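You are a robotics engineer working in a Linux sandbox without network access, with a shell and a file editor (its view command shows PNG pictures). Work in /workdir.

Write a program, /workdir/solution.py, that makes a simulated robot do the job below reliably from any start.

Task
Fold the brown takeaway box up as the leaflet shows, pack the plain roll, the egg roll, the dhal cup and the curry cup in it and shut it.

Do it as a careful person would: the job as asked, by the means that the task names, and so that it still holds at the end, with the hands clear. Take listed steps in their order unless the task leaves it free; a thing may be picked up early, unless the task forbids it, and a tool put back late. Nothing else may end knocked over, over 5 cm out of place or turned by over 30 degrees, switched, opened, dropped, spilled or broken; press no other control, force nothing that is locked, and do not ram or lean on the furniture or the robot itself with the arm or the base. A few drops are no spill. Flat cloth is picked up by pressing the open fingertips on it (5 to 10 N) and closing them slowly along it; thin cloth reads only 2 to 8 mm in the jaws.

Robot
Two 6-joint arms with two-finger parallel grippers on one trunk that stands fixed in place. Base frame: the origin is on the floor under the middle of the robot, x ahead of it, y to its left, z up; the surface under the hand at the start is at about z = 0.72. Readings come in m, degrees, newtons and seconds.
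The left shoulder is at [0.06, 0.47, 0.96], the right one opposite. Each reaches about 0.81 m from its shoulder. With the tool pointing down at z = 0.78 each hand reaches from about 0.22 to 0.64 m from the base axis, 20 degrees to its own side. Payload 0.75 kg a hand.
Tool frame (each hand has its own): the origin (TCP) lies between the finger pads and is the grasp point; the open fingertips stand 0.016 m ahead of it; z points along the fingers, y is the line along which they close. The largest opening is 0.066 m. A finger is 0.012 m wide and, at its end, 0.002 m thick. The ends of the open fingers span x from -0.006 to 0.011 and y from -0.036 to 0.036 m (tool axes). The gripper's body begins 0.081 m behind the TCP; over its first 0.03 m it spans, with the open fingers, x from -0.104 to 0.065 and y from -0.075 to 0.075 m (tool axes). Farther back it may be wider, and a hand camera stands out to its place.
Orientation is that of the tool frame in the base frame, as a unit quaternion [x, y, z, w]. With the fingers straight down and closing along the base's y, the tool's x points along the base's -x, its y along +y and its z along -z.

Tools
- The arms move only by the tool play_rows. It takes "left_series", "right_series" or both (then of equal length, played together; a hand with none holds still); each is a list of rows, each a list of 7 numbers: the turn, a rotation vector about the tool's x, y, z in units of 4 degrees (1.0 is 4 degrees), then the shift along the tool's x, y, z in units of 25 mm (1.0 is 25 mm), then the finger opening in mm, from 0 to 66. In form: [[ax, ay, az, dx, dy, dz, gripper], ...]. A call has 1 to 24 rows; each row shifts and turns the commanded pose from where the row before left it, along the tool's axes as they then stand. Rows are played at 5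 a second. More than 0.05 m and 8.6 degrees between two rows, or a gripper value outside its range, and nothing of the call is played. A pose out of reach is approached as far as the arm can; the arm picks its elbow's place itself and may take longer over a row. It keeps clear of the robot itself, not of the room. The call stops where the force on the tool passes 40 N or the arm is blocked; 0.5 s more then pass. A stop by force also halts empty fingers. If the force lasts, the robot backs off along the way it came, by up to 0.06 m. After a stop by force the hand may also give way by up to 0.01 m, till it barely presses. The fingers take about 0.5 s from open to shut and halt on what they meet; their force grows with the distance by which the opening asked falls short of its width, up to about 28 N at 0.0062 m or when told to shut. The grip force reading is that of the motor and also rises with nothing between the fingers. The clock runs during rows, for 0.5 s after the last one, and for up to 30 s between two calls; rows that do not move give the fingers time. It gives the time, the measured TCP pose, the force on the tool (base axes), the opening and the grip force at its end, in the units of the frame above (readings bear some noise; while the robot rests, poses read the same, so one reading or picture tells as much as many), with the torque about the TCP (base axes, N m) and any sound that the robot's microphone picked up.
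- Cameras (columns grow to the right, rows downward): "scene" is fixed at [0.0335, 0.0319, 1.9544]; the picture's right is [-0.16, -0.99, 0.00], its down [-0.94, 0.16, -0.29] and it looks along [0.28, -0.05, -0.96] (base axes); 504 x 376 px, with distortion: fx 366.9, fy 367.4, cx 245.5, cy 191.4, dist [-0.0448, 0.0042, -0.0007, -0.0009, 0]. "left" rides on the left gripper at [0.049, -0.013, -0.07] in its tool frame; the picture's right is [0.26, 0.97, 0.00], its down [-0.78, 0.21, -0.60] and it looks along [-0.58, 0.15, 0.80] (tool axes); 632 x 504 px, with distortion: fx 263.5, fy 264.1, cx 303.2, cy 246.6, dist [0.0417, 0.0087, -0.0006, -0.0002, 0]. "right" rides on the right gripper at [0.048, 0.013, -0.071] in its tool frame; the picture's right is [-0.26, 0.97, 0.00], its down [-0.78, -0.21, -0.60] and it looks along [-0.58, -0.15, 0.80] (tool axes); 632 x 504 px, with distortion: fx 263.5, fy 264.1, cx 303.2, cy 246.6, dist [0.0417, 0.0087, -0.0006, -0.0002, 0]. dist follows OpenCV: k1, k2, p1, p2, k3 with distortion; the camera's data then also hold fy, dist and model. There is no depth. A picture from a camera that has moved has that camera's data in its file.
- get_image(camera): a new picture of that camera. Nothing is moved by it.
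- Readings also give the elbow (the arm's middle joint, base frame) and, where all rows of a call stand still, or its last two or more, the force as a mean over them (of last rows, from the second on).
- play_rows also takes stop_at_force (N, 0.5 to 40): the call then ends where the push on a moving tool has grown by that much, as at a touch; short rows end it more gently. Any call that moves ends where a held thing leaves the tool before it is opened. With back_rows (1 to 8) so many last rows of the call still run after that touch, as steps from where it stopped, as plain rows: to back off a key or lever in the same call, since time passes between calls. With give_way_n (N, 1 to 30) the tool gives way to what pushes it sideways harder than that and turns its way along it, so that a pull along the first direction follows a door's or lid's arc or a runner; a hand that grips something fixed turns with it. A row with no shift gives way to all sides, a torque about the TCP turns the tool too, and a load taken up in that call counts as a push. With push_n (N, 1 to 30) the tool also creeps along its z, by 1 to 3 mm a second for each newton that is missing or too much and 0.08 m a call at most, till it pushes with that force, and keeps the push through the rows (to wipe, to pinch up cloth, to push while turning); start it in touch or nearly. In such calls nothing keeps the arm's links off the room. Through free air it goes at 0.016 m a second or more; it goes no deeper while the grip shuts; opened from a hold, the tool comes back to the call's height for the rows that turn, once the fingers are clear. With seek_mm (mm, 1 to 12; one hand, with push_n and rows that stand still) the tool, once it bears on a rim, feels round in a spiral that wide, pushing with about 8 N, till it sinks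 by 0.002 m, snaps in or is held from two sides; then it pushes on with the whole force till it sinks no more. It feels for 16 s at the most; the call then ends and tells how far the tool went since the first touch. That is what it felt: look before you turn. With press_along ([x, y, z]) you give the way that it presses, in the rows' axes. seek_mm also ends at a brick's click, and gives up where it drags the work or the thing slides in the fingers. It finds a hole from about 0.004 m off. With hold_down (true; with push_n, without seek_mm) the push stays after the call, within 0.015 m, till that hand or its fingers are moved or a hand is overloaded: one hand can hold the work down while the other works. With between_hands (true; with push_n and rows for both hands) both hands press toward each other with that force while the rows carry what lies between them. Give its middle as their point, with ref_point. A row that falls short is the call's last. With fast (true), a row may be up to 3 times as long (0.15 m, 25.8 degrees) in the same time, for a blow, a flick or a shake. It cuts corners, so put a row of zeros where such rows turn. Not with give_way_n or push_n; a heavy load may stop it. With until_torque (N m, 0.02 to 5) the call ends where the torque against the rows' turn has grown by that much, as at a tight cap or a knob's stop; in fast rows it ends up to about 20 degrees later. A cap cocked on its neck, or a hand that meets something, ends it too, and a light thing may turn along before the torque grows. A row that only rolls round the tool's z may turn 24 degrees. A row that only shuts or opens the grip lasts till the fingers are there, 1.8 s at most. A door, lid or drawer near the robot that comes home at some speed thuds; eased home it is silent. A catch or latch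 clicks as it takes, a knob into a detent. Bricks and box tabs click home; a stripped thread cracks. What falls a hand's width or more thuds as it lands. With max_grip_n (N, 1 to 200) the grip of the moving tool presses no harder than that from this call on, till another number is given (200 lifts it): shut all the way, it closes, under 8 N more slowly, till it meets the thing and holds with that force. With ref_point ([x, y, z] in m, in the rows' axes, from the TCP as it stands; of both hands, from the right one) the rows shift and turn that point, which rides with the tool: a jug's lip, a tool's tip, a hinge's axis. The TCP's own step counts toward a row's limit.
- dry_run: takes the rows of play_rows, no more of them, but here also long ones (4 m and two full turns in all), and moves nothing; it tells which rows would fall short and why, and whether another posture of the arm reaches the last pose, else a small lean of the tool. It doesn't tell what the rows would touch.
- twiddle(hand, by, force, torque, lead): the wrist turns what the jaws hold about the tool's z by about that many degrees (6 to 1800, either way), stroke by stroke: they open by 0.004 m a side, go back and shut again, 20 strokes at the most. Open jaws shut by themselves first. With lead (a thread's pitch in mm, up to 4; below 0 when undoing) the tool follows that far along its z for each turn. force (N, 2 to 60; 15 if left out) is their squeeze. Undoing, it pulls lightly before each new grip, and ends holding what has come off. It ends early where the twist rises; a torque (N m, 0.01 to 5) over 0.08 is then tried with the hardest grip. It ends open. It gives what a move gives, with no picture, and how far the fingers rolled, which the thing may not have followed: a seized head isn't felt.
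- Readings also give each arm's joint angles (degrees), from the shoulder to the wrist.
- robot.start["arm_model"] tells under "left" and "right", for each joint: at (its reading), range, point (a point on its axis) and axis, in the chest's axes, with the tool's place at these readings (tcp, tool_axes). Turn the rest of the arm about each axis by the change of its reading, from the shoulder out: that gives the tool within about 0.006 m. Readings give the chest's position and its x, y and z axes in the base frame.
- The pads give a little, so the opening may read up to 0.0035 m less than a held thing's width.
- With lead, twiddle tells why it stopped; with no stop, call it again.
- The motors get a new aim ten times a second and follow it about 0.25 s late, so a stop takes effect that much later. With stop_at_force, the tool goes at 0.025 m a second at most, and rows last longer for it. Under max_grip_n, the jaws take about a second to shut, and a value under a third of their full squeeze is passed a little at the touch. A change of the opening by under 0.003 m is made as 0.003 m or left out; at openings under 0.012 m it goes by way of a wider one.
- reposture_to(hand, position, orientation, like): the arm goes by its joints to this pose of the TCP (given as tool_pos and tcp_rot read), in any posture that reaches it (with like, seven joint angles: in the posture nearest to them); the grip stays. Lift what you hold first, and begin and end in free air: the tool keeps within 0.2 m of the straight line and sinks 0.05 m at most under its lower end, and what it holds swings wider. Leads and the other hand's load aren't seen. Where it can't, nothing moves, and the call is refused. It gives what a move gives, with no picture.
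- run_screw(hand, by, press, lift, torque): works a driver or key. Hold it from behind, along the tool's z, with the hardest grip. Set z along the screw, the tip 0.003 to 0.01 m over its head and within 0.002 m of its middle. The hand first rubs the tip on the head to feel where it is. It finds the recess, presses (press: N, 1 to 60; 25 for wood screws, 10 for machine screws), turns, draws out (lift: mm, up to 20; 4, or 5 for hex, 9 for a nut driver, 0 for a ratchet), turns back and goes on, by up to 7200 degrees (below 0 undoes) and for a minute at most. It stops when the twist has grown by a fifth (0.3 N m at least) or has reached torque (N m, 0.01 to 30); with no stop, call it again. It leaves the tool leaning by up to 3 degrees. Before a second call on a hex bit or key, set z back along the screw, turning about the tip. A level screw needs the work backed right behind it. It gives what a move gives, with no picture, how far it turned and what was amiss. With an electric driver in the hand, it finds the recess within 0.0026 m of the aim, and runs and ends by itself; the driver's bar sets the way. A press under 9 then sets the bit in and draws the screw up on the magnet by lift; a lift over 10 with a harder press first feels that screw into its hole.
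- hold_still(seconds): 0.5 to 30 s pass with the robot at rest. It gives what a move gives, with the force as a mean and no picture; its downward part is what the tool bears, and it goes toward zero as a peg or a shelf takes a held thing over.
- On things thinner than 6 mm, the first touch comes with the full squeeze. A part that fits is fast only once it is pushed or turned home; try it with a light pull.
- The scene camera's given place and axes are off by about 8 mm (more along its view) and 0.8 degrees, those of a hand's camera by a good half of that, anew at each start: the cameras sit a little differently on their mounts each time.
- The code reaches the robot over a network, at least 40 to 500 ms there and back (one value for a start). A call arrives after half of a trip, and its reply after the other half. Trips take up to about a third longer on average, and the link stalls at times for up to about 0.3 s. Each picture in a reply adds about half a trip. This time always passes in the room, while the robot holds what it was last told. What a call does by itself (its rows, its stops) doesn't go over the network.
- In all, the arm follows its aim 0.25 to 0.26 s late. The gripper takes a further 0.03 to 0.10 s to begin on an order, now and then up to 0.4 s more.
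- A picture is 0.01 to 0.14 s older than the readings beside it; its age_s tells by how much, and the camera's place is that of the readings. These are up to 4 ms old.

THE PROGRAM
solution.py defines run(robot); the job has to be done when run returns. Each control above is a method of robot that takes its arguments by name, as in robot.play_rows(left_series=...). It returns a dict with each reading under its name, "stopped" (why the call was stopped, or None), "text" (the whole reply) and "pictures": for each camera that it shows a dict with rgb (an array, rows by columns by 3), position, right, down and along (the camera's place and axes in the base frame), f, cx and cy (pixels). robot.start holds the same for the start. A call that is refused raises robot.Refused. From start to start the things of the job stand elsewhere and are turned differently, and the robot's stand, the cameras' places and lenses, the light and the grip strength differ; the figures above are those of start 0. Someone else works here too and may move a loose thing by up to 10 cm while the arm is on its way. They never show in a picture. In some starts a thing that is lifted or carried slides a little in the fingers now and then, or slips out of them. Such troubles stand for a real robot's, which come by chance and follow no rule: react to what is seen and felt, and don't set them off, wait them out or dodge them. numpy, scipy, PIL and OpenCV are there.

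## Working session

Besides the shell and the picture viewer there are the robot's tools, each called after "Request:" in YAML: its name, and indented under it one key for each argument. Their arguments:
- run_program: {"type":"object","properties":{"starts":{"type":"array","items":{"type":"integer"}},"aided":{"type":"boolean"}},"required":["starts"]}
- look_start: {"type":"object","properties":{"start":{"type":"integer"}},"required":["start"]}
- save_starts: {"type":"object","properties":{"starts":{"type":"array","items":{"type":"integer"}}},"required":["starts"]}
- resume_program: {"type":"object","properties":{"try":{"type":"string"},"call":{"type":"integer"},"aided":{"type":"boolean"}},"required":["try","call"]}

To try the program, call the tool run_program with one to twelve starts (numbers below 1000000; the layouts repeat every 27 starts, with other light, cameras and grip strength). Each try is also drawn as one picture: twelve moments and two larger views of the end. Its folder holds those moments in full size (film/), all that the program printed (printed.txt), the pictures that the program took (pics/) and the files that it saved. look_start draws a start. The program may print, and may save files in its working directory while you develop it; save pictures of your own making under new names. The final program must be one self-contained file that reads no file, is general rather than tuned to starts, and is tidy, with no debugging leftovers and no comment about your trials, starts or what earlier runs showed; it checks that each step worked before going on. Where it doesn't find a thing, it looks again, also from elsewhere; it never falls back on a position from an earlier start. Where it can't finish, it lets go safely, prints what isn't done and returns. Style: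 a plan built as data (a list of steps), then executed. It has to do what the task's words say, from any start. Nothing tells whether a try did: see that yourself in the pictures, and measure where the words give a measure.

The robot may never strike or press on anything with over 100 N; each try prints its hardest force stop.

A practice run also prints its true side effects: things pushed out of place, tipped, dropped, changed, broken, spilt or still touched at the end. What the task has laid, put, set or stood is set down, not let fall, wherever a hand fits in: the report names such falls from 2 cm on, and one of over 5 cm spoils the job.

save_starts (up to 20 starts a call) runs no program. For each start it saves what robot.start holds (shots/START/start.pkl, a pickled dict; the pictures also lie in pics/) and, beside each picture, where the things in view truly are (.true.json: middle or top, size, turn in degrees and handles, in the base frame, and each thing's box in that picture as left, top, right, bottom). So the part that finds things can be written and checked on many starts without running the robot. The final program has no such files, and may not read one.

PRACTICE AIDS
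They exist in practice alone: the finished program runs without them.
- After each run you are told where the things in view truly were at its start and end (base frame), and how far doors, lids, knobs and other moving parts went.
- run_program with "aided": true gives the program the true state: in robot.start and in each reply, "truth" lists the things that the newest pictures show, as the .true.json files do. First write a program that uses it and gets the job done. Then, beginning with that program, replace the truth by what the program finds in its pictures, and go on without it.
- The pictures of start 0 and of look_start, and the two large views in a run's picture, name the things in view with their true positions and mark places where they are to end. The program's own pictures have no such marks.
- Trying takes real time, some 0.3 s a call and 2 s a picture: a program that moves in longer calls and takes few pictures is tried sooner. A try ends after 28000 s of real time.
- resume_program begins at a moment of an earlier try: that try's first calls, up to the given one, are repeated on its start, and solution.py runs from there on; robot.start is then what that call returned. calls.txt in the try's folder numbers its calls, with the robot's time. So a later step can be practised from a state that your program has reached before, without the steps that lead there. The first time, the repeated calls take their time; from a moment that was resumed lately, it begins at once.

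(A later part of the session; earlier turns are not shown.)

```bash
cd /workdir && cat src/i_pack.py src/j_plan.py src/h_lid.py
```

```text
# ---------------------------------------------------------------- moving the box

def locked(rig):
    return rig.belief.held.any()


def food_rim(name, T):
    """Points round a thing's outline."""
    size = (ROLL if "roll" in name else CUP) / 2
    a = np.radians(np.arange(0, 360, 15))
    ring = np.c_[np.cos(a), np.sin(a), 0 * a]
    return apply(T, (np.clip(1.3 * ring, -1, 1) if "roll" in name else ring) * size)


def in_box(rig, point):
    x, y, _ = apply(inverse(rig.belief.box()), point)
    return abs(x) < HALF_WIDTH and abs(y) < HALF_DEPTH


def good_place(rig, x, y, front):
    """Where both arms reach the box well: square, safely on the table, at that x and y or, if that is more, `front` from the food."""
    x = max(x, rig.edge + 0.118)
    rims = [food_rim(name, T) for name, T in rig.food.items() if not in_box(rig, T[:3, 3])]
    return on_table(x, max([y] + [py + front for rim in rims for px, py, _ in rim if abs(px - x) < 0.11]), 0, TABLE + CARD / 2)


def bring_box(rig, x=0.415, y=0.24, front=0.21, slack=1.0):
    """Slides the box to a good place by one of its upright walls."""
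    target = good_place(rig, x, y, front)
    off = gap(target, rig.belief.box()) + (0, 0.0045, 0, 0, 0, 0)
    walls = ["front wall"] if locked(rig) else [name for name in ("left side", "right side") if flap_angle(rig, name) > 60]
    if not walls or np.abs(off[[0, 1, 5]] / (0.016, 0.02, 0.1)).max() < slack:
        return

    def grasp(box, name, side, pitch, height=0.0):
        wall = inverse(rig.belief.box()) @ hinge(rig, name)
        middle = (np.interp(height, [0, 0.012], [0.02, 0.04]) / np.tan(np.radians(flap_angle(rig, name))) - 0.0033 * locked(rig), 0, 0.032 + height)
        return box @ wall @ tip_at(turn(X_AXIS, pitch) @ tool_axes(-UP, side * X_AXIS), middle)

    options = [(name, side, pitch) for pitch in (0, 15, -15) for name in walls for side in (1, -1)]
    hold = rig.choose(HAND, options, lambda hold: [grasp(box, *hold, height) for box in (rig.belief.box(), target) for height in (0.05, 0)])
    rig.travel(HAND, grasp(rig.belief.box(), *hold, 0.05), 0.04, 0.18 if flap_angle(rig, "back wall") > 20 else 0.11)
    rig.look(HAND)
    box = rig.belief.box()
    rig.play(HAND, [grasp(box, *hold, height) for height in (0.04, 0.025, 0.012, 0.004, 0)], 0.036)
    rig.trim(HAND)
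    rig.play(HAND, [grasp(box, *hold)] * 4, 0, max_grip_n=200)
    if not 0.001 < rig.width(HAND) < 0.014:
        raise Trouble("the wall is not in the fingers")
    rig.play(HAND, [grasp(T, *hold) for T in line(box, target, 0.012, 3.0)] + [grasp(target, *hold)] * 2, 0)
    rig.belief.place_box(on_table(*target[:2, 3], yaw_of(target)), 0.005, 2)
    rig.play(HAND, [grasp(target, *hold, height) for height in (0, 0, 0, 0.012, 0.03, 0.055)], [0.012, 0.025, 0.03, 0.036, 0.045, OPEN])
    rig.review()


# ---------------------------------------------------------------- packing

PLACES = {"plain roll": (0.052, 0.002), "egg roll": (-0.052, 0.002), "dhal cup": (0.0, -0.025), "curry cup": (0.0, 0.035)}
GENTLE_GRIP, HOVER, FOUND = 4.0, 0.068, 0.31
PALM = list(product((-0.104, 0.065), (-0.075, 0.075), [-0.081]))  # corners of the gripper's body
STAND = 0.19  # how far ahead the robot's own stand reaches


def other(hand):
    return HANDS[hand == HANDS[0]]


def width_of(name):
    return (ROLL if "roll" in name else CUP)[0]


def holding(name, spin, pitch, lean, along):
    """The tool's frame in that of a thing that it holds."""
    height, depth = (0.0135, 0.005) if "roll" in name else (0.025, 0.012)
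    return tip_at(turn(UP, spin) @ turn(Y_AXIS, lean) @ pointing(Y_AXIS, 90 - pitch), (0, along, height + 0.0002 * abs(lean)), TIP - UP * depth)


def clearance(rig, name, points):
    """How far points stand from the other food and from the box's walls."""
    gaps = [0.05]
    for neighbour, T in rig.food.items():
        if neighbour != name:
            x, y, z = np.abs(apply(inverse(T), points)).T
            aside = np.hypot(x, np.maximum(y - 0.042, 0)) - 0.021 if "roll" in neighbour else np.hypot(x, y) - CUP[0] / 2
            gaps += list(np.maximum(aside, z - CUP[2]))
    x, y, z = np.abs(apply(inverse(rig.belief.box()), points)).T
    return min(gaps + list(np.maximum(np.abs(np.maximum(x - HALF_WIDTH, y - HALF_DEPTH + 0.003)) - 0.003, z - WALL)))


def finger_room(rig, name, T):
    """The clearance of the fingers round a thing, with the tool at this pose."""
    fingers = [TIP + (x * (0.005 + 0.2 * up), side * (width_of(name) / 2 + 0.005 + 0.42 * up), -up)
               for x in (-1, 1) for side in (-1, 1) for up in (0, 0.015, 0.04)]
    return clearance(rig, name, apply(T, fingers))


def holds(rig, name, steepest):
    """The ways to take a thing where it lies, leaning by no more than that; the upright and roomy ones first."""
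    def cost(way):
        return np.abs(way) @ (0, 1, 2, 3000) - 5000 * min(finger_room(rig, name, rig.food[name] @ holding(name, *way)), 0.005)

    pitches = [pitch for pitch in (0, 8, -8, 15, -15, 22, 29, 36) if pitch <= steepest]
    if "cup" in name:
        return sorted(product(range(0, 360, 15), pitches, [0], [0]), key=cost)
    return sorted(product((0, 180), pitches, (0, 5, -5, 10, -10, 14, -14), (0, 0.015, -0.015) if steepest > 15 else [0]), key=cost)


def reaches(rig, hand, *poses):
    if min(apply(T, PALM)[:, 0].min() for T in poses) < STAND:
        return False
    return rig.posture(hand, [raised(T, height) for T in poses for height in (0, HOVER)])[1] > 3.5


def into_box(rig, name):
    """The left hand, its way to take a thing and the thing's frame in the box, or None where it can't."""
    for way in holds(rig, name, 15):
        T = holding(name, *way)
        if abs(way[2]) < 6 and reaches(rig, HAND, rig.food[name] @ T):
            for spin in (0, 180) if "roll" in name else (120, 60, -120, -60):
                place = on_table(*PLACES[name], spin - way[0], CARD / 2)
                if reaches(rig, HAND, rig.food[name] @ T, rig.belief.box() @ place @ T):
                    return HAND, way, place, True
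    return None


def into_reach(rig, name):
    """A hand, its way to take a thing, and a free place from which the left hand can then take it."""
    here, box = rig.food[name], rig.belief.box()
    places = [on_table(x, y, yaw, TABLE) for x in np.arange(rig.edge + 0.04, 0.56, 0.02)
              for y in np.arange(-0.1, box[1, 3] - HALF_DEPTH - 0.02, 0.02) for yaw in range(0, 360, 30)
              if np.linalg.norm((x, y) - SHOULDERS[HAND][:2]) < 0.585]
    places = [T for T in places if food_rim(name, T)[:, 0].min() > rig.edge + 0.015 and clearance(rig, name, food_rim(name, T)) > 0.012]
    places.sort(key=lambda T: np.linalg.norm(gap(here, T) * (1, 1, 0, 0, 0, 0.03)))
    for way in holds(rig, name, 36):
        hold = holding(name, *way)
        for hand in HANDS:
            if reaches(rig, hand, here @ hold):
                for T in places:
                    if reaches(rig, hand, T @ hold) and finger_room(rig, name, T @ hold) > 0.004 and reaches(rig, hand, here @ hold, T @ hold):
                        return hand, way, T, False
    raise Trouble(f"no hand reaches the {name}")


def see_food(rig, camera, picture, name, centre, reach):
    """Notes where a picture shows a thing, and tells whether it does."""
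    T, misfit = find_food(picture, rig.eye(camera, picture), name, centre, reach, rig.belief.box())
    known = rig.food.pop(name, T)
    if "cup" in name or T[:3, 0] @ known[:3, 0] < 0:
        T = T @ frame(turn(UP, yaw_of(known) - yaw_of(T) if "cup" in name else 180))
    if misfit < FOUND:
        rig.food[name] = T
    return misfit < FOUND


def seek_food(rig, names):
    """Looks for things through the hands' cameras, from one place after another. Returns those that are still missing."""
    middle = rig.belief.box()[:2, 3]
    for hand, place, distance in (("right", (0.45, -0.06), 0.34), (HAND, (0.45, 0.04), 0.3), (HAND, middle, 0.25),
                                  ("right", (0.34, -0.06), 0.25), ("right", (0.56, -0.06), 0.25), (HAND, middle + (0.1, 0), 0.34)):
        way = np.r_[place - SHOULDERS[hand][:2], 0]
        rig.park(other(hand))
        rig.view(hand, np.r_[place, TABLE], [(way, elevation, distance) for elevation in (95, 85, 75, 65, 55, 45)])
        picture = rig.picture(hand)
        names = [name for name in names if not see_food(rig, hand, picture, name, (0.45, 0.1), 0.32)]
        if not names:
            break
    rig.park("right")
    return names


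def take(rig, hand, name, way):
    """Looks at a thing from above and closes the fingers round it. Tells whether it lay as expected and is held."""
    hold, expected = holding(name, *way), rig.food[name]
    rig.travel(hand, raised(expected @ hold, HOVER), OPEN, 0.12)
    if not see_food(rig, hand, rig.picture(hand), name, expected[:2, 3], 0.11):
        return False
    if np.abs(gap(expected, rig.food[name]) / (0.02, 0.02, 1, 1, 1, 0.2)).max() > 1:
        return False
    T, opening = rig.food[name] @ hold, min(width_of(name) + (0.01 if in_box(rig, expected[:3, 3]) else 0.016), OPEN)
    rig.play(hand, [raised(T, height) for height in (0.055, 0.042, 0.032, 0.026)], opening)
    rig.trim(hand)
    rig.play(hand, [raised(T, height) for height in (0.018, 0.01, 0.004, 0)], opening)
    rig.grip(hand, 0, 8, max_grip_n=GENTLE_GRIP)
    if not grips(rig, hand, name):
        release(rig, hand, name, T)
    return grips(rig, hand, name)


def grips(rig, hand, name):
    return rig.opening[hand] == 0 and -0.012 < rig.width(hand) - width_of(name) < 0.005


def lower(rig, hand, T):
    rig.play(hand, [raised(T, height) for height in (HOVER, 0.055, 0.042, 0.034)], carrying=True)
    rig.trim(hand)
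    rig.play(hand, [raised(T, height) for height in (0.027, 0.02, 0.013, 0.007, 0.003, 0, -0.001)], carrying=True)


def release(rig, hand, name, T):
    rig.play(hand, [raised(T, height) for height in (0, 0, 0, 0.004, 0.012, 0.025, 0.045, HOVER, HOVER)], [width_of(name) + 0.007] * 7 + [OPEN] * 2)


def picture_past(rig, name, way):
    """A picture of the left hand's camera in which the thing that it holds counts as hidden."""
    picture, T = rig.picture(HAND), inverse(holding(name, *way) @ rig.belief.mounts[HAND])
    rims = np.vstack([food_rim(name, T @ frame(p=UP * height)) for height in (0.005, CUP[2])])
    hull = cv2.convexHull(np.round(picture.project(rims)).astype(np.int32))
    picture.hide(cv2.fillConvexPoly(np.zeros(picture.grey.shape, np.uint8), hull, 1))
    return picture


def carry(rig, hand, name, way, place, boxed):
    """Moves a thing to a place, which is given in the box's frame if it is to be boxed. If that fails, it is put back."""
    def goal():
        return rig.belief.box() @ place if boxed else place

    rig.park(other(hand))
    if not take(rig, hand, name, way):
        return
    hold = holding(name, *way)
    origin = rig.food[name] @ hold
    try:
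        rig.play(hand, [raised(origin, height) for height in (0.004, 0.012, 0.025, 0.04, 0.055, HOVER)], carrying=True)
        if boxed:
            rig.travel(hand, raised(rig.belief.box() @ on_table(0, 0, yaw_of(place)) @ hold, 0.11), clear=HOVER, carrying=True)
            rig.belief.unsettle(0.003, 1)
            rig.look(hand, picture=picture_past(rig, name, way))
        rig.travel(hand, raised(goal() @ hold, HOVER), clear=HOVER, carrying=True)
        lower(rig, hand, goal() @ hold)
    except Trouble:
        rig.grip(hand, 0, 5)
        if not grips(rig, hand, name):  # it has slipped out of the fingers
            rig.go(hand, raised(rig.aimed(hand), 0.04), OPEN)
            del rig.food[name]
            return
        rig.travel(hand, raised(origin, HOVER), clear=HOVER + 0.015)
        lower(rig, hand, origin)
        release(rig, hand, name, origin)
        raise
    rig.food[name] = goal()
    release(rig, hand, name, goal() @ hold)
    see_food(rig, hand, rig.picture(hand), name, goal()[:2, 3], 0.05)


def packed(rig, name):
    off = gap(rig.belief.box() @ on_table(*PLACES[name], 0), rig.food[name])
    return abs(off[0]) < 0.009 and abs(off[1]) < 0.012 and ("cup" in name or abs(np.sin(off[5])) < 0.15)


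def pack(rig, name):
    """Puts a thing in its place in the box, by way of a place on the table where the left hand does not reach it."""
    for _ in range(8):
        if name not in rig.food and seek_food(rig, [name]):
            raise Trouble(f"the {name} is nowhere to be seen")
        if packed(rig, name):
            return
        hand, way, place, boxed = into_box(rig, name) or into_reach(rig, name)
        carry(rig, hand, name, way, place, boxed)
    raise Trouble(f"the {name} does not lie in its place")


# ---------------------------------------------------------------- the job

def find_mounts(rig):
    """Finds where each hand's camera truly sits, from the open fingers in its picture."""
    for hand in HANDS:
        rig.park(hand)
        picture = rig.picture(hand)
        nominal = inverse(links(hand, rig.joints(hand))[0]) @ picture.pose
        first = Picture(rig.robot.start["pictures"][hand])
        fits = [find_mount(picture, nominal, rig.width(hand)), find_mount(first, nominal, rig.robot.start[hand + "_width"])]
        rig.belief.mounts[hand] = min(fits, key=lambda fit: fit[1])[0]


def find_box(rig):
    """Seeks the box all over the table from overhead, and else through the left hand's camera."""
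    for hand in HANDS:
        rig.park(hand)
    rig.belief.unsettle(0.1, 30)
    try:
        rig.look("scene", reach=0.3)
    except Trouble:
        rig.view(HAND, rig.belief.box()[:3, 3], [(X_AXIS, elevation, 0.4) for elevation in (95, 80, 65)])
        rig.look(HAND, reach=0.25)


def survey(rig):
    """Finds the box, learns from several sides of it how far each arm's readings are off, and finds the food."""
    find_mounts(rig)
    rig.belief.place_box(on_table(0.45, 0.25, 0), 0.1, 30)
    find_box(rig)
    for hand, y, views in (("right", -0.12, ((60, 85, 0.34), (90, 70, 0.3), (70, 60, 0.26))),
                           (HAND, 0.03, ((0, 90, 0.36), (-90, 90, 0.28), (80, 100, 0.28), (0, 65, 0.26)))):
        for bearing, elevation, distance in views:
            rig.view(hand, apply(rig.belief.box(), (0, y, 0)),
                     [(turn(UP, bearing) @ X_AXIS, elevation - less, distance + less / 400) for less in range(0, 51, 10)])
            rig.look(hand, reach=0.05)
        rig.park(hand)
    picture = rig.picture("scene")
    rig.edge = near_edge(picture, rig.eye("scene", picture))
    seek_food(rig, FOOD)


def fold_first_side(rig):
    """Raises the side that lies handier, so that the box can be moved by it."""
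    if max(flap_angle(rig, name) for name in ("right side", "left side")) < 60:
        fold_flap(rig, "right side" if rig.belief.box()[0, 3] < 0.43 else "left side", 83)


def recover(rig):
    """Lets go, lifts the hands clear and finds the box anew."""
    let_go(rig)
    find_box(rig)


def let_go(rig):
    for hand in HANDS:
        opening = min(rig.width(hand) + 0.012, OPEN)
        rig.grip(hand, opening, max_grip_n=200)
        away = rig.aimed(hand) @ frame(p=-UP * 0.06)
        if apply(rig.aimed(hand), TIP)[2] < TABLE + 0.2 and rig.solve(hand, [away]):
            rig.go(hand, away, step=0.012)


PLAN = [
    ("look over the table", survey),
    ("fold a side up", fold_first_side),
    ("set the blank square", bring_box),
    ("fold the right side up", fold_flap, "right side", 83),
    ("fold the left side up", fold_flap, "left side", 83),
    ("set the blank square", bring_box),
    ("fold the right front ear in", fold_ear, "right front ear"),
    ("fold the left front ear in", fold_ear, "left front ear"),
    ("fold the right back ear in", fold_ear, "right back ear"),
    ("fold the left back ear in", fold_ear, "left back ear"),
    ("set the box square", bring_box),
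    ("fold the front wall up", tilt_box),
    ("bring the box near the right arm", bring_box, 0.415, 0.2, 0.135),
    ("fold the wall top and the inner wall over", roll_over),
    ("set the box square", bring_box, 0.415, 0.21),
    ("fold the right lid wing up", fold_flap, "right lid wing", 94),
    ("move the box away from the left shoulder", bring_box, 0.445, 0.21),
    ("fold the left lid wing up", fold_flap, "left lid wing", 94),
    ("fold the lid flap up", fold_flap, "lid flap", 56),
    ("set the box square", bring_box, 0.415, 0.21),
    ("fold the back wall up", tilt_back),
    ("look for the food", seek_food, FOOD),
    *[(f"pack the {name}", pack, name) for name in FOOD],
    ("bring the box near the right arm", bring_box, 0.415, 0.16),
    ("shut the lid", shut_lid),
]


def run(robot):
    rig = Rig(robot)
    for index, (title, action, *arguments) in enumerate(PLAN):
        for attempt in range(4):
            try:
                if attempt:
                    recover(rig)
                action(rig, *arguments)
                break
            except (Trouble, robot.Refused) as trouble:
                print(f"{title}: {trouble}")
        else:
            let_go(rig)
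            print("Not done:", "; ".join(step[0] for step in PLAN[index:]))
            return
    print("The box is folded, packed and shut.")


def tilt_back(rig, degrees=84.0):
    """Takes the box by its front wall and tips it backward, so that the table bends the back wall's crease."""
    def grasp(side, height=0.0):
        return rig.belief.box() @ tip_at(tool_axes(-UP, side * Y_AXIS), (0, -0.0782, 0.014 + height))

    def tipped(side, a):
        box, start = rig.belief.box(), grasp(side)
        lead = about(apply(start, TIP), -box[:3, 0], min(a, 4))
        return about(apply(box, (0, HALF_DEPTH, -CARD / 2)), -box[:3, 0], a) @ lead @ start

    side = rig.choose(HAND, (1, -1), lambda side: [grasp(side, 0.07)] + [tipped(side, a) for a in np.arange(0, degrees + 1, 7)])
    rig.travel(HAND, grasp(side, 0.07), 0.035, 0.09)
    rig.look(HAND)
    rig.play(HAND, line(rig.aimed(HAND), grasp(side, 0.05), 0.01) + [grasp(side, height) for height in (0.035, 0.02, 0.01)], 0.035)
    rig.trim(HAND)
    rig.play(HAND, [grasp(side)] * 5, [0.035] + [0] * 4, max_grip_n=200)
    rig.play(HAND, [tipped(side, a) for a in np.arange(0, degrees + 1, 4)], 0)
    rig.wait(8)
    back = np.arange(degrees, -1, -4)
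    rig.play(HAND, [tipped(side, a) for a in back] + [grasp(side)] * 3, [0] * len(back) + [0.03] * 3)
    rig.play(HAND, [grasp(side, height) for height in (0.01, 0.025, 0.045, 0.065, 0.085)], 0.03)
    rig.view(HAND, rig.belief.box()[:3, 3], [(turn(UP, slant) @ X_AXIS, 90, 0.3) for slant in (0, -20, 20)])
    rig.review({"back wall": 35, "lid": 7})
    if flap_angle(rig, "back wall") < 20:
        raise Trouble("the back wall does not stay up")


LID = 0.1528


def heading(degrees):
    return np.array([np.cos(np.radians(degrees)), np.sin(np.radians(degrees))])


def on_lid(wall, lid, along):
    """A point (out, up) of the lid's outer face that far from its crease, at these angles of the back wall and the lid."""
    return WALL * heading(wall) + along * heading(wall + lid) + CARD / 2 * heading(wall + lid - 90)


def on_flap(wall, lid, flap, along):
    return WALL * heading(wall) + LID * heading(wall + lid) + along * heading(wall + lid + flap) + CARD / 2 * heading(wall + lid + flap - 90)


def shut_lid(rig):
    """The left hand leads the lid over by its far corner and holds it by the hinge; the right braces the box and tucks the flap in."""
    def left(lean, point, which, opening, side=None):
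        """The front (1) or the rear (-1) fingertip at a point."""
        side = side or chosen
        axes = turn(-Y_AXIS, lean) @ tool_axes(-UP, side * X_AXIS)
        return hinge(rig, "back wall") @ tip_at(axes, (point[0], 0, point[1]), finger(-side * which, opening)), opening

    def right(point, elevation, slant=None):
        G = hinge(rig, "back wall")
        return tip_at(pointing(turn(UP, aslant if slant is None else slant) @ G[:3, 0], elevation), apply(G, (point[0], 0, point[1])))

    def fork(wall, lid, side=None):
        opening = np.interp(wall + lid, [72, 86], [OPEN, 0.04])
        return left(max(wall + lid - 150, -72), on_lid(wall, lid, LID - 0.02), -1, opening, side)

    def astride(lid, side=None):
        front, rear = on_lid(90, lid, 0.048), np.array([CARD / 2 + 0.001, WALL - 0.014])
        return left(-np.degrees(np.arctan2(*np.abs(front - rear)[::-1])), front, 1, np.linalg.norm(front - rear), side)

    def plane(force):
        return np.asarray(force, float) @ hinge(rig, "back wall")[:3, [0, 2]].T

    def lead(stations, force=(0, 0)):
        return rig.course(HAND, [T for T, _ in stations], [g for _, g in stations], plane(force))

    def go(*args):
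        rig.drive({HAND: lead(*args)})

    def bearing(lid, along):
        return 0.3 / along * heading(lid + 180)

    start, flap = flap_angle(rig, "back wall"), flap_angle(rig, "lid flap")
    raising = [(wall, 0) for wall in np.linspace(start, 90, 12)] + [(90, lid) for lid in np.linspace(4, 44, 11)]
    brace = np.array([-2 * HALF_DEPTH - 0.008, 0.035])
    aslant = rig.choose("right", (0, -15, 15, -30, 30), lambda slant: [right(brace + (-0.03, 0.08), 45, slant), right(brace, 45, slant), right(on_flap(90, 75, 105, 0.026), 30, slant)])
    chosen = rig.choose(HAND, (1, -1), lambda side: [fork(*p, side)[0] for p in raising] + [astride(lid, side)[0] for lid in range(44, 95, 10)])
    rig.travel(HAND, fork(start, 0)[0] @ frame(p=-UP * 0.08), OPEN, 0.2)
    rig.look(HAND)
    rig.travel("right", right(brace - (0.03, 0), 45), 0, 0.1)
    rig.look("right")
    rig.go("right", right(brace, 45), step=0.01)
    rig.go(HAND, fork(start - 2, 0)[0] @ frame(p=-UP * 0.03), step=0.015)
    rig.go(HAND, fork(start - 2, 0)[0], step=0.015)
    for part in np.array_split(np.array(raising), 2):
        go([fork(*p) for p in part])
    far, near = on_lid(90, 44, LID - 0.02), on_lid(90, 44, 0.048)
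    go([left(lean, far, -1, 0.04) for lean in np.linspace(-20, -54, 6)] + [left(-54, far, -1, opening) for opening in (0.03, 0.02, 0.01, 0, 0)], bearing(44, 0.13))
    alongs = np.linspace(0.125, 0.048, 9)
    go([left(lean, on_lid(90, 44, along), 1, 0) for lean, along in zip(np.linspace(-50, -25, 9), alongs)],
       [bearing(44, along) + 0.08 / along * heading(-46) for along in alongs])
    go([left(-25, near, 1, opening) for opening in np.linspace(0.01, OPEN, 6)] + [left(lean, near, 1, OPEN) for lean in np.linspace(-30, -54, 5)], bearing(44, 0.048))
    go([astride(lid) for lid in np.linspace(44, 61, 6)], np.linspace(bearing(44, 0.048), (-1, -7.5), 6))
    rig.go("right", right(brace + (-0.05, 0.03), 40))
    rig.go("right", right(on_flap(90, 61, flap, 0.027) + (-0.08, 0.01), 45))
    for name, angle, doubt in (("back wall", 90, 2), ("lid", 61, 5), ("lid flap", flap, 4)):
        rig.belief.expect(name, angle, doubt)
    rig.belief.unsettle(0.005, 1.5)
    rig.look("right")
    now = flap_angle(rig, "back wall"), flap_angle(rig, "lid"), flap_angle(rig, "lid flap")
    touch = on_flap(*now, 0.03) + 0.003 * heading(sum(now) - 90)
    rig.go("right", right(touch + (-0.03, 0.02), 32))
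    rig.go("right", right(touch + (0.003, 0.008), 32), step=0.012)
    rig.trim("right")
    sag = dict(rig.sag)

    def tuck(*ends, count=5):
        lids, flaps, pushes = np.linspace(ends[0], ends[-1], count).T
        points = [on_flap(90, lid, angle, 0.03) + 0.0026 * heading(lid + angle) for lid, angle in zip(lids, flaps)]
        push = np.outer(pushes, heading(-10))
        rig.drive({"right": rig.course("right", [right(point, 32) for point in points], 0, plane(push)),
                   HAND: lead([astride(lid) for lid in lids], (-1, -7) - push * (0.9, 0))})

    def insist(station):
        for _ in range(3):
            if max(abs(rig.miss(hand) @ rig.belief.box()[:3, 1]) for hand in HANDS) < 0.002:
                break
            for hand in HANDS:
                rig.trim(hand)
            tuck(station, count=2)

    tuck((now[1], now[2], 0), (62, 84, 4))
    tuck((62.5, 88, 4.5), (65, 104, 5.5))
    insist((65, 104, 5.5))
    tuck((66.5, 104, 5.5), (77, 105, 5.5), count=8)
    rig.sag = sag
    last = on_flap(90, 77, 105, 0.03) + (-0.0026, 0)
    rig.drive({"right": rig.course("right", [right(last + (-off, off / 2), 32) for off in (0.002, 0.005, 0.009, 0.015, 0.03)], 0, plane(np.outer([5, 3, 1, 0, 0], heading(-10)))),
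               HAND: lead([astride(lid) for lid in (78, 79, 80, 80, 80)], np.c_[[-5, -3, -1, 0, 0], [-8] * 5])})
    go([astride(lid) for lid in np.linspace(82, 93, 6)], (0, -11))
    rig.wait(5)
    rig.go(HAND, rig.aimed(HAND) @ frame(p=-UP * 0.02), step=0.005)
    rig.go(HAND, rig.aimed(HAND) @ frame(p=-UP * 0.08))
    rig.park(HAND)
    rig.view("right", rig.belief.box()[:3, 3], [(turn(UP, slant) @ Y_AXIS, elevation, 0.25) for elevation in (70, 60, 50) for slant in (-30, 0)])
    for name, angle in {"back wall": 88, "lid flap": 85, "right lid wing": 90, "left lid wing": 90}.items():
        rig.belief.expect(name, angle, 3)
    rig.review({"lid": 93}, "right")
    rig.park("right")
    if flap_angle(rig, "lid") + flap_angle(rig, "back wall") < 174:
        raise Trouble("the lid does not stay down")
```

```bash
cd /workdir && cat fb2.py && cat pics.py && cat ed.py && cat mk.py && cat devrig.py && cat f2.sh && cat fake.py
```

```text
"""fb2.py part parts runs : refits logged food pictures; prints misses and false finds"""
import sys,re,os
os.environ['OMP_NUM_THREADS']='1'
from tt import *
cv2.setNumThreads(1)
part,parts=map(int,sys.argv[1:3]); true=[]; false=[]
for d in [d for r in sys.argv[3:] for d in sorted(glob.glob(f'runs/{int(r):03d}_*'))][part::parts]:
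    log=pickle.load(open(d+'/log.pkl','rb')); txt=open(d+'/out.txt').read(); out=''
    for n in sorted({int(m) for m in re.findall(r'#(\d+) FOOD',txt)}):
        e=log[n-1]; dd,b,tr=pickle.loads(e['state']); w=Belief(); vars(w).update(b); c=e['cam']; p=Picture(e['pic'])
        if c=='scene': continue
        p.hide(finger_mask(p,w.mounts[c],dd['reading'][c+'_width'])); wide='seek' in e['tag']
        for name in FOOD if wide else re.findall(rf'#{n} FOOD (\w+ \w+)',txt)[:1]:
            t=tr[name]; T,m=find_food(p,w.eye(c,p,e['q']),name,(0.45,0.1) if wide else np.add(t['centre'][:2],.01),0.32 if wide else 0.11,w.box())
            err=np.linalg.norm(T[:2,3]-t['centre'][:2]); ok=err<.016 and ('cup' in name or abs((yaw_of(T)-t['yaw']+90)%180-90)<12); tag=f"{n}{c[0]}{name[0]}{'*'*(t['centre'][2]>.7355)}"
            (true if ok else false).append(m)
            if not ok and (m<FOUND+.05 or not wide): out+=f' {tag}!{m:.2f}'
            if ok and m>FOUND-.04 and not wide: out+=f' {tag}?{m:.2f}'
    print(d[5:],out,flush=True)
print('true',np.percentile(true,(10,50,75,90,95)).round(2),'false',np.sort(false)[:8].round(2))
"""pics.py run_dir cols scale n1 n2 ... : montage of logged pictures (rotated upright), optional crop via CROP env"""
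import sys,os,glob,pickle,cv2,numpy as np
d=sys.argv[1]
if d=='last': d=max(glob.glob('/workdir/runs/*'),key=os.path.getmtime)
elif not os.path.exists(d): r,_,s=d.partition('/'); d=sorted(glob.glob(f'/workdir/runs/{int(r):03d}_start{s or chr(42)}'))[0]
log=pickle.load(open(d+'/log.pkl','rb')); cols=int(sys.argv[2]); sc=float(sys.argv[3])
ns=[int(a) for a in sys.argv[4:]] or [k+1 for k,e in enumerate(log) if e['kind']=='pic']
ims=[]
for n in ns:
    e=log[n-1]; im=e['pic']['rgb'][:,:,::-1]
    if 'CROP' in os.environ: x0,y0,x1,y1=map(int,os.environ['CROP'].split(',')); im=im[y0:y1,x0:x1]
    if e['cam']!='scene': im=cv2.rotate(im,cv2.ROTATE_180)
    im=cv2.resize(np.ascontiguousarray(im),None,fx=sc,fy=sc,interpolation=cv2.INTER_CUBIC if sc>1 else cv2.INTER_AREA)
    cv2.putText(im,f"{n} {e['cam'][0]} {e['tag']}",(3,14),0,0.5,(0,255,255),1); ims.append(im)
h=max(i.shape[0] for i in ims); w=max(i.shape[1] for i in ims); M=np.zeros((-(-len(ims)//cols)*h,cols*w,3),np.uint8)
for k,i in enumerate(ims): M[k//cols*h:k//cols*h+i.shape[0],k%cols*w:k%cols*w+i.shape[1]]=i
cv2.imwrite('/workdir/v/a.png',M)
def sub(path, *pairs):
    path='/workdir/'+path; s=open(path).read()
    for a,b in zip(pairs[::2],pairs[1::2]):
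        assert s.count(a)>=1,(path,a)
        s=s.replace(a,b)
    open(path,'w').write(s)
"""mk.py [dev] [NAME=VALUE ...] [run:call] [extra.py] -> solution.py"""
import glob,sys,pickle
def source():
    return ''.join(open(f).read() for f in sorted(glob.glob('/workdir/src/[a-y]_*.py')))
if __name__=='__main__':
    s=source()
    if sys.argv[1:]:
        s+=open('/workdir/devrig.py').read()
        for a in sys.argv[1:]:
            if '=' in a: s+=a+'\n'
            elif ':' in a:
                r,n=a.split(':'); r,_,st=r.partition('/'); d=sorted(glob.glob(f'/workdir/runs/{int(r):03d}_start{st or chr(42)}'))[0]; log=pickle.load(open(d+'/log.pkl','rb')); n=int(n)
                s+='RESUME=%r\nRESUME_AT=%d\nFIRST=%d\n'%(log[n-1]['state'],n,(log[n] if n<len(log) else log[n-1])['step']); print(d,s[-9:])
            elif a.endswith('.py'): s+=open(a).read()
    open('/workdir/solution.py','w').write(s)


# ================================================================ development wrapper
import pickle, builtins, copy, traceback, sys as _sys, time as _time
def print(*a, **k):
    with open('out.txt', 'a') as f: builtins.print(*a, file=f, **k)
np.set_printoptions(precision=4, suppress=True, linewidth=200)
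BOXN = 'brown takeaway box'
def short(n): return ''.join(w[0] for w in n.split()).upper() if n != 'lid' else 'lid'
def ints(v, s=1): return ','.join('%d' % round(x * s) for x in v)
class Spy:
    """Logs every call; keeps the newest truth of each thing."""
    def __init__(s, robot):
        s.r = robot; s.start = robot.start; s.Refused = robot.Refused; s.log = []; s.truth = {}; s.fresh = set(); s.rig = None; s.step = 0; s.shown = {}; s.pending = None; s.take(robot.start)
    def take(s, r):
        s.fresh = set()
        for t in r.get('truth') or []: s.truth[t['name']] = t; s.fresh.add(t['name'])
    def flush(s):
        if s.log and s.log[-1]['kind'] != 'old' and 'state' not in s.log[-1]: s.log[-1]['state'] = s.state()
        if s.pending:
            e, s.pending, rig = s.pending, None, s.rig; out = ''
            Bi = inverse(rig.belief.box())
            for h in HANDS:
                if h + '_series' in e['kw']:
                    out += f" {h[0]} {ints(apply(Bi @ rig.tool(h), TIP), 1000)} e{ints(Bi[:3, :3] @ rig.miss(h), 1000)} F{ints(Bi[:3, :3] @ rig.force(h))} w{1000 * rig.width(h):.1f}/{rig.reading[h + '_gripper_force']:.0f}"
            if e['kind'] != 'pic': print(f"#{len(s.log)} {e['tag']}{out} |{s.tstate()}", *e['extra'])
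    def __getattr__(s, name):
        def call(**kw):
            s.flush()
            f = _sys._getframe(1); tags = []
            while f.f_code.co_name not in ('stepper', 'run', 'test', '<module>'):
                if not (isinstance(f.f_locals.get('self'), Rig) and f.f_code.co_name not in ('travel', 'park')): tags.append(f.f_code.co_name)
                last = f; f = f.f_back
            r = getattr(s.r, name)(**kw); s.take(r)
            e = dict(kind=name, kw=kw, r={k: v for k, v in r.items() if k != 'pictures'}, tag='<'.join(tags[:2]), step=s.step, extra=[])
            if name == 'get_image':
                c = kw['camera']; e.update(kind='pic', cam=c, pic=r['pictures'][c], q=None if c == 'scene' else s.rig.joints(c), before=copy.deepcopy(vars(s.rig.belief)), fits=[])
            else:
                e['extra'] = ['>> ' + l[:110] for l in r['text'].split('\n') if not l.startswith(('left_', 'right_', 'chest', 't:', 'stop', 'left joints', 'right joints'))] + (['>> ' + r['stopped'][:110]] if r['stopped'] else [])
            s.log.append(e); s.pending = e; return r
        return call
    def state(s):
        d = {k: v for k, v in vars(s.rig).items() if k not in ('robot', 'belief')}
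        d['reading'] = {k: v for k, v in d['reading'].items() if k not in ('pictures', 'truth', 'arm_model')}
        return pickle.dumps((d, vars(s.rig.belief), s.truth))
    def ang(s, n): return s.truth.get(BOXN + ' ' + n, {}).get('now', np.nan)
    def tstate(s):
        out = ''
        for k, t in sorted(s.truth.items()):
            v = np.array([t['now']]) if 'now' in t and k.startswith(BOXN) else np.r_[np.array(t['centre']) * 1000, t['yaw'], t['tilt']] if k == BOXN or k in FOOD else None
            if v is not None and np.abs(v - s.shown.get(k, 0)).max() > 1.9:
                s.shown[k] = v; out += f" {short(k[19:]) if 'now' in t else 'box' if k == BOXN else short(k)}={ints(v if len(v) == 1 or v[4] else v[:4] if k in FOOD else v[[0, 1, 3]])}"
        return out
_see_box, _fit, _see_food, _run = Belief.see_box, Sight.fit, see_food, run
def _fit2(self, *a):
    m = _fit(self, *a)
    if a[0] == (10, 6, 3, 3) and m - 0.02 * (SPY.match >= 0) > SPY.match: SPY.match = m - 0.02 * (SPY.match >= 0); SPY.sight = self
    return m
def _see_box2(w, camera, picture, q, reach, least):
    moved = [k for k in CREASES if w.doubt(k) > UNSURE]; SPY.match = -1; before = copy.deepcopy(vars(w)); ok = _see_box(w, camera, picture, q, reach, least); t = SPY.truth.get(BOXN); x = SPY.sight.x; A = w.angles(x); B = w.box(x)
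    SPY.log[-1].get('fits', []).append((before, moved, reach))
    print(f"#{len(SPY.log)} LOOK {camera[0]} m{SPY.match:.2f}{'' if ok else ' BAD'} at {ints(B[:2, 3], 1000)},{yaw_of(B):.0f}", *([f"err {ints(B[:2, 3] - t['centre'][:2], 1000)},{yaw_of(B) - t['yaw']:.1f}"] if t else []),
          *[f'{short(k)}={v:.0f}({SPY.ang(k):.0f}){chr(63) * int(ok and w.doubt(k) > 4)}' for k, v in A.items() if k in moved or (abs(v - SPY.ang(k)) > 3.5 and BOXN + ' ' + k in SPY.fresh)])
    return ok
_find_food = find_food
def find_food(picture, eye, name, *a):
    T, m = _find_food(picture, eye, name, *a); t = SPY.truth.get(name)
    print(f"#{len(SPY.log)} FOOD {name} m{m:.2f} at {ints(T[:2, 3], 1000)},{yaw_of(T):.0f}", *([f"err {ints(T[:2, 3] - t['centre'][:2], 1000)},{((yaw_of(T) - t['yaw'] + 90) % 180 - 90) * ('roll' in name):.0f}"] if t else []))
    return T, m
Belief.see_box, Sight.fit = _see_box2, _fit2
_Rig = Rig
class Rig(_Rig):
    def __init__(self, spy):
        if 'RESUME' in globals():
            d, b, truth = pickle.loads(RESUME); spy.truth = {**truth, **spy.truth}
            vars(self).update(d); self.robot = spy; self.belief = Belief(); vars(self.belief).update(b); self.belief.angles()['inner wall'] > 85 and self.belief.lock(LOCKED); spy.log = [dict(kind='old')] * RESUME_AT
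        else: _Rig.__init__(self, spy)
        spy.rig = self
class Enough(Exception): pass
def run(robot):
    global SPY, PLAN
    SPY = Spy(robot); t0 = _time.time(); count = {}
    def wrap(k, title, action):
        def stepper(rig, *a):
            SPY.flush(); SPY.step = k; count[k] = count.get(k, 0) + 1
            if k > globals().get('LAST', 99) or count[k] > globals().get('TRIES', 99): raise Enough
            print(f'== {k} {title} (after #{len(SPY.log)}, {_time.time() - t0:.0f}s)')
            try: return action(rig, *a)
            except Trouble:
                SPY.flush()
                if count[k] >= globals().get('TRIES', 99): print('!!', traceback.format_exc().split('\n')[-2]); raise Enough
                raise
        return stepper
    PLAN = [(t, wrap(k, t, f), *a) for k, (t, f, *a) in enumerate(PLAN) if k >= globals().get('FIRST', 0)]
    try: test(Rig(SPY)) if 'test' in globals() else _run(SPY)
    except Enough: pass
    except Exception: print(traceback.format_exc())
    SPY.flush(); print(f'== end (after #{len(SPY.log)}, {_time.time() - t0:.0f}s)', ' '.join(f'{short(k)}={SPY.ang(k):.0f}' for k in CREASES))
    for k, e in enumerate(SPY.log[:-1]):
        if e['kind'] == 'pic' and SPY.log[k + 1]['kind'] == 'pic' and 0: e.pop('state', None)
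    pickle.dump(SPY.log, open('log.pkl', 'wb'))
(for k in 0 1; do python3 fake.py $(seq $k 2 26) > /tmp/f$k.txt 2>&1 & done; wait); cat /tmp/f[01].txt | sort -n > /tmp/f.txt; grep -E "FAIL|STAND|Error" /tmp/f.txt | cut -c1-400; wc -l < /tmp/f.txt
"""fake.py [layouts] : runs the plan on an ideal kinematic stand-in, to catch code and reach errors."""
import sys,os,pickle,time,traceback,numpy as np
import dev,mk
def trial(i,tweak=None):
    g={}; exec(compile(mk.source(),'solution.py','exec'),g); st=dev.start(i); tr=dev.truth(i); notes=[]; low={}
    class R:
        class Refused(Exception): pass
        def __init__(s):
            s.start=st; s.r={k:v for k,v in st.items() if k!='pictures'}; s.q={h:g['joints_of'](s.r,h) for h in g['HANDS']}; s.cmd={h:g['links'](h,s.q[h])[0] for h in s.q}
            s.r.update(stopped=None,text='click'); s.n=0; s.item=None
        def play_rows(s,**kw):
            s.n+=1
            for h in g['HANDS']:
                for row in kw.get(h+'_series',[]):
                    row=np.array(row); assert np.linalg.norm(row[:3])*4<8.6 and np.linalg.norm(row[3:6])*25<50
                    s.cmd[h]=s.cmd[h]@g['nudge'](np.r_[row[3:6]*.025,np.radians(row[:3]*4)])
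                    q=g['solve_joints'](h,s.cmd[h],s.q[h]); assert q is not None,'reach'; s.q[h]=q; s.r[h+'_width']=max(row[6]/1000,s.item or 0.003)
                    key=(cur[0],h[0]); low[key]=min(low.get(key,99),g['joint_room'](q))
                    pts=g['apply'](s.cmd[h],[(x,y,-.081) for x in(-.104,.065) for y in(-.075,.075)]+[(.0,y*(row[6]/2000+.02),-.03) for y in(-1,1)])
                    if ((pts[:,0]<0.185)&(pts[:,2]<0.845)).any(): notes.append(cur[0]+' STAND')
                    if (pts[:,0]>0.64+(pts[:,2]-.72)*.3).any() and s.cmd[h][1,3]>0.05: notes.append(cur[0]+' FAR%.2f'%0)
                s.r[h+'_joint angles']=list(np.insert(np.degrees(s.q[h]*([-1,1,1,-1,1,-1] if h=='left' else 1)),2,0))
            s.r['left_force']=[0,0,17]
            return dict(s.r)
        def hold_still(s,**kw): s.n+=1; return dict(s.r)
    robot=R(); Rig=g['Rig']
    def look(s,c,moved=None,picture=None,reaches=0,least=0):
        robot.n+=1
        for k,v in (moved or {}).items(): s.belief.expect(k,v+(4 if 'ear' in k else 2 if v>45 else 0),1)
        return True
    Rig.insist=lambda *a:True; g['picture_past']=lambda *a:None; g['near_edge']=lambda *a:(0.345 if i==13 else 0.295 if i in(5,6,10,16,17,22,23,24,25) else 0.245); Rig.eye=lambda *a:None; Rig.glance=look; Rig.picture=lambda s,c:None; Rig.trim=lambda s,h:None; g['Belief'].feel=lambda *a:None
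    def find_mounts(rig):
        for h in g['HANDS']: rig.belief.mounts[h]=g['inverse'](g['links'](h,rig.joints(h))[0])@g['Picture'](st['pictures'][h]).pose; rig.park(h)
    def find_box(rig):
        b=tr['brown takeaway box']; rig.belief.place_box(g['on_table'](*b['centre'][:2],b['yaw']))
        rig.food={n:g['on_table'](*tr[n]['centre'][:2],tr[n]['yaw'],.72) for n in g['FOOD']}
    pick,put=g['take'],g['release']
    def pick_up(rig,h,n,way): robot.item=g['width_of'](n); notes.append(f"{n[0]}:{h[0]}{way[1]},{way[2]}c{1000*g['finger_room'](rig,n,rig.food[n]@g['holding'](n,*way)):.0f}"); return pick(rig,h,n,way)
    def put_down(*a): put(*a); robot.item=None
    g.update(find_mounts=find_mounts,find_box=find_box,see_food=lambda *a:True,take=pick_up,release=put_down)
    cur=['']; rig=Rig(robot); t0=time.time()
    for k,(title,f,*a) in enumerate(g['PLAN']):
        cur[0]=str(k); b=rig.belief.box()
        try: f(rig,*a)
        except Exception as e:
            notes.append(f'FAIL {k} {title}: {e} '+' '.join(f'{x.name}:{x.lineno}' for x in traceback.extract_tb(e.__traceback__)[1:])); break
        if np.abs(b-rig.belief.box()).max()>1e-3 and k: notes.append('%d->%.2f,%.2f'%(k,*rig.belief.box()[:2,3]))
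    print(i,robot.n,'%.0fs'%(time.time()-t0),*dict.fromkeys(notes),'| tight',*[f'{k}{h}:{v:.0f}' for (k,h),v in low.items() if v<7],flush=True)
if __name__=='__main__':
    for i in map(int,sys.argv[1:] or range(27)): trial(i)
```

```bash
cd /workdir && cat tt.py && python3 pics.py 77/10 3 0.6 26 36 39 495 500 584 && python3 sm.py 77/10 c20-40 | grep FOOD
```

```text
import mk,numpy as np,pickle,glob
g={}; exec(mk.source(),g); globals().update(g)
def load(r,st,n):
    d=glob.glob(f'/workdir/runs/{r:03d}_start{st}')[0]; log=pickle.load(open(d+'/log.pkl','rb'))
    dd,b,truth=pickle.loads(log[n-1]['state']); rig=Rig.__new__(Rig); vars(rig).update(dd); rig.belief=Belief(); vars(rig.belief).update(b); return rig,log,truth
#26 FOOD plain roll m0.23 at 543,-50,11 err -49,59,-61
#26 FOOD egg roll m0.31 at 434,-125,12 err -1,-2,-1
#26 FOOD dhal cup m0.11 at 341,-18,0 err -2,-1,0
#26 FOOD curry cup m0.57 at 283,167,0 err -64,282,-0
#29 FOOD curry cup m0.58 at 382,-42,0 err 35,73,-0
#31 FOOD curry cup m0.50 at 645,226,0 err 298,341,-0
#34 FOOD curry cup m0.58 at 205,62,0 err -142,177,-0
#36 FOOD curry cup m0.45 at 452,-45,0 err 105,70,-0
#39 FOOD curry cup m0.57 at 464,-34,0 err 117,81,-0
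```

View /workdir/v/a.png

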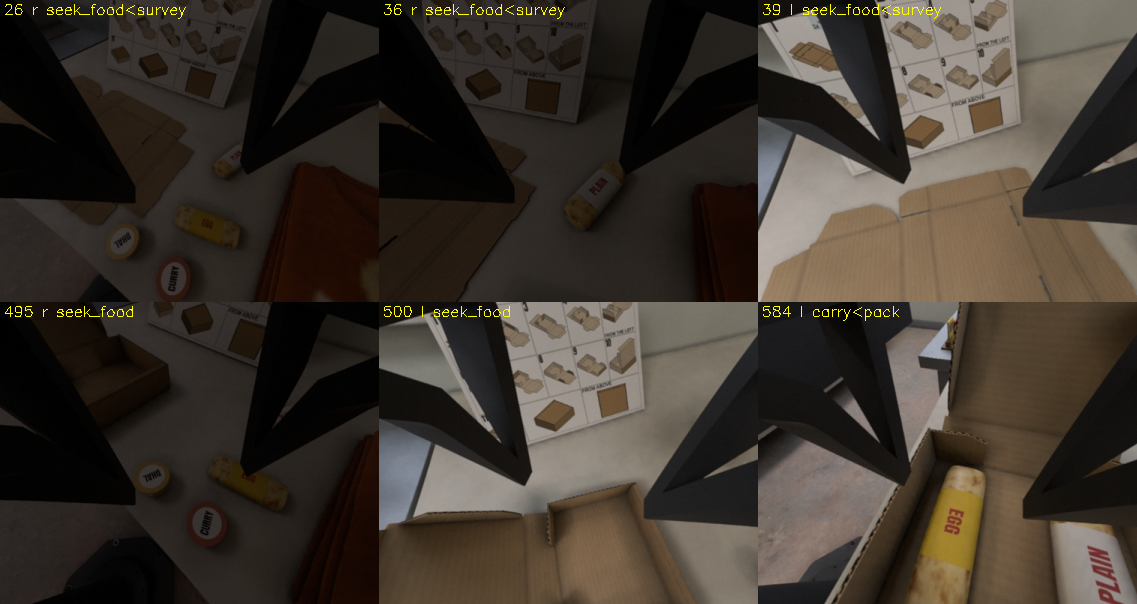

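```bash
cd /workdir && grep -nE " PR=|plain" runs/077_start10/out.txt | cut -c1-200 | sed -E 's/ [lr] -?[0-9]+,.*\|/ |/' | head -20; grep -nE " ER=|egg" runs/077_start7/out.txt | sed -E 's/ [lr] -?[0-9]+,.*\|/ |/' | head; python3 pics.py 77/7 2 0.7 52 503
```

```text
2:#1 travel<park | box=478,179,-1 CC=347,-115,734,23 DC=343,-17,734,160 ER=435,-123,733,-167 PR=592,-109,733,-108
24:#26 FOOD plain roll m0.23 at 543,-50,11 err -49,59,-61
511:#487 FOOD plain roll m0.37 at 415,-34,14 err -177,75,-58
517:#490 FOOD plain roll m0.15 at 596,-112,72 err 4,-3,-0
530:== 22 pack the plain roll (after #500, 2044s)
534:#504 FOOD plain roll m0.26 at 592,-104,70 err 0,5,-2
536:#506 take<carry | PR=592,-107,733,-108,2
537:#507 take<carry | PR=597,-94,734,-108,1
542:#512 FOOD plain roll m0.46 at 283,143,93 err -314,237,21
545:#515 FOOD plain roll m0.15 at 601,-96,72 err 4,-2,-0
549:#519 FOOD plain roll m0.30 at 581,-31,155 err -16,63,83
551:#521 FOOD plain roll m0.77 at 604,83,72 err 7,177,0
553:#523 FOOD plain roll m0.40 at 415,-32,12 err -182,62,-60
556:#526 FOOD plain roll m0.15 at 601,-97,72 err 4,-3,-0
560:#530 FOOD plain roll m0.24 at 598,-90,70 err 1,4,-2
563:#533 take<carry | PR=599,-89,733,-110,1
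564:#534 carry<pack | PR=596,-91,796,-110,1
565:#535 travel<carry | PR=456,39,799,-90,1
566:#536 lower<carry | PR=458,38,774,-90,2
567:#537 lower<carry | PR=457,37,737,-90,1
2:#1 travel<park | box=408,204,17 CC=297,-98,734,-3 DC=391,-68,734,39 ER=506,-141,733,101 PR=560,-71,733,-88
49:#49 FOOD egg roll m0.19 at 514,-134,102 err 8,7,1
525:#500 FOOD egg roll m0.17 at 513,-135,102 err 7,6,1
560:== 23 pack the egg roll (after #531, 2062s)
565:#536 FOOD egg roll m0.16 at 510,-136,101 err 4,5,0
569:#540 carry<pack | ER=504,-143,799,101
570:#541 travel<carry | ER=400,-4,800,90,1
571:#542 lower<carry | ER=408,-9,769,89,1
572:#543 lower<carry | ER=400,-4,734,90
574:#545 FOOD egg roll m0.26 at 404,1,90 err 4,4,0
```

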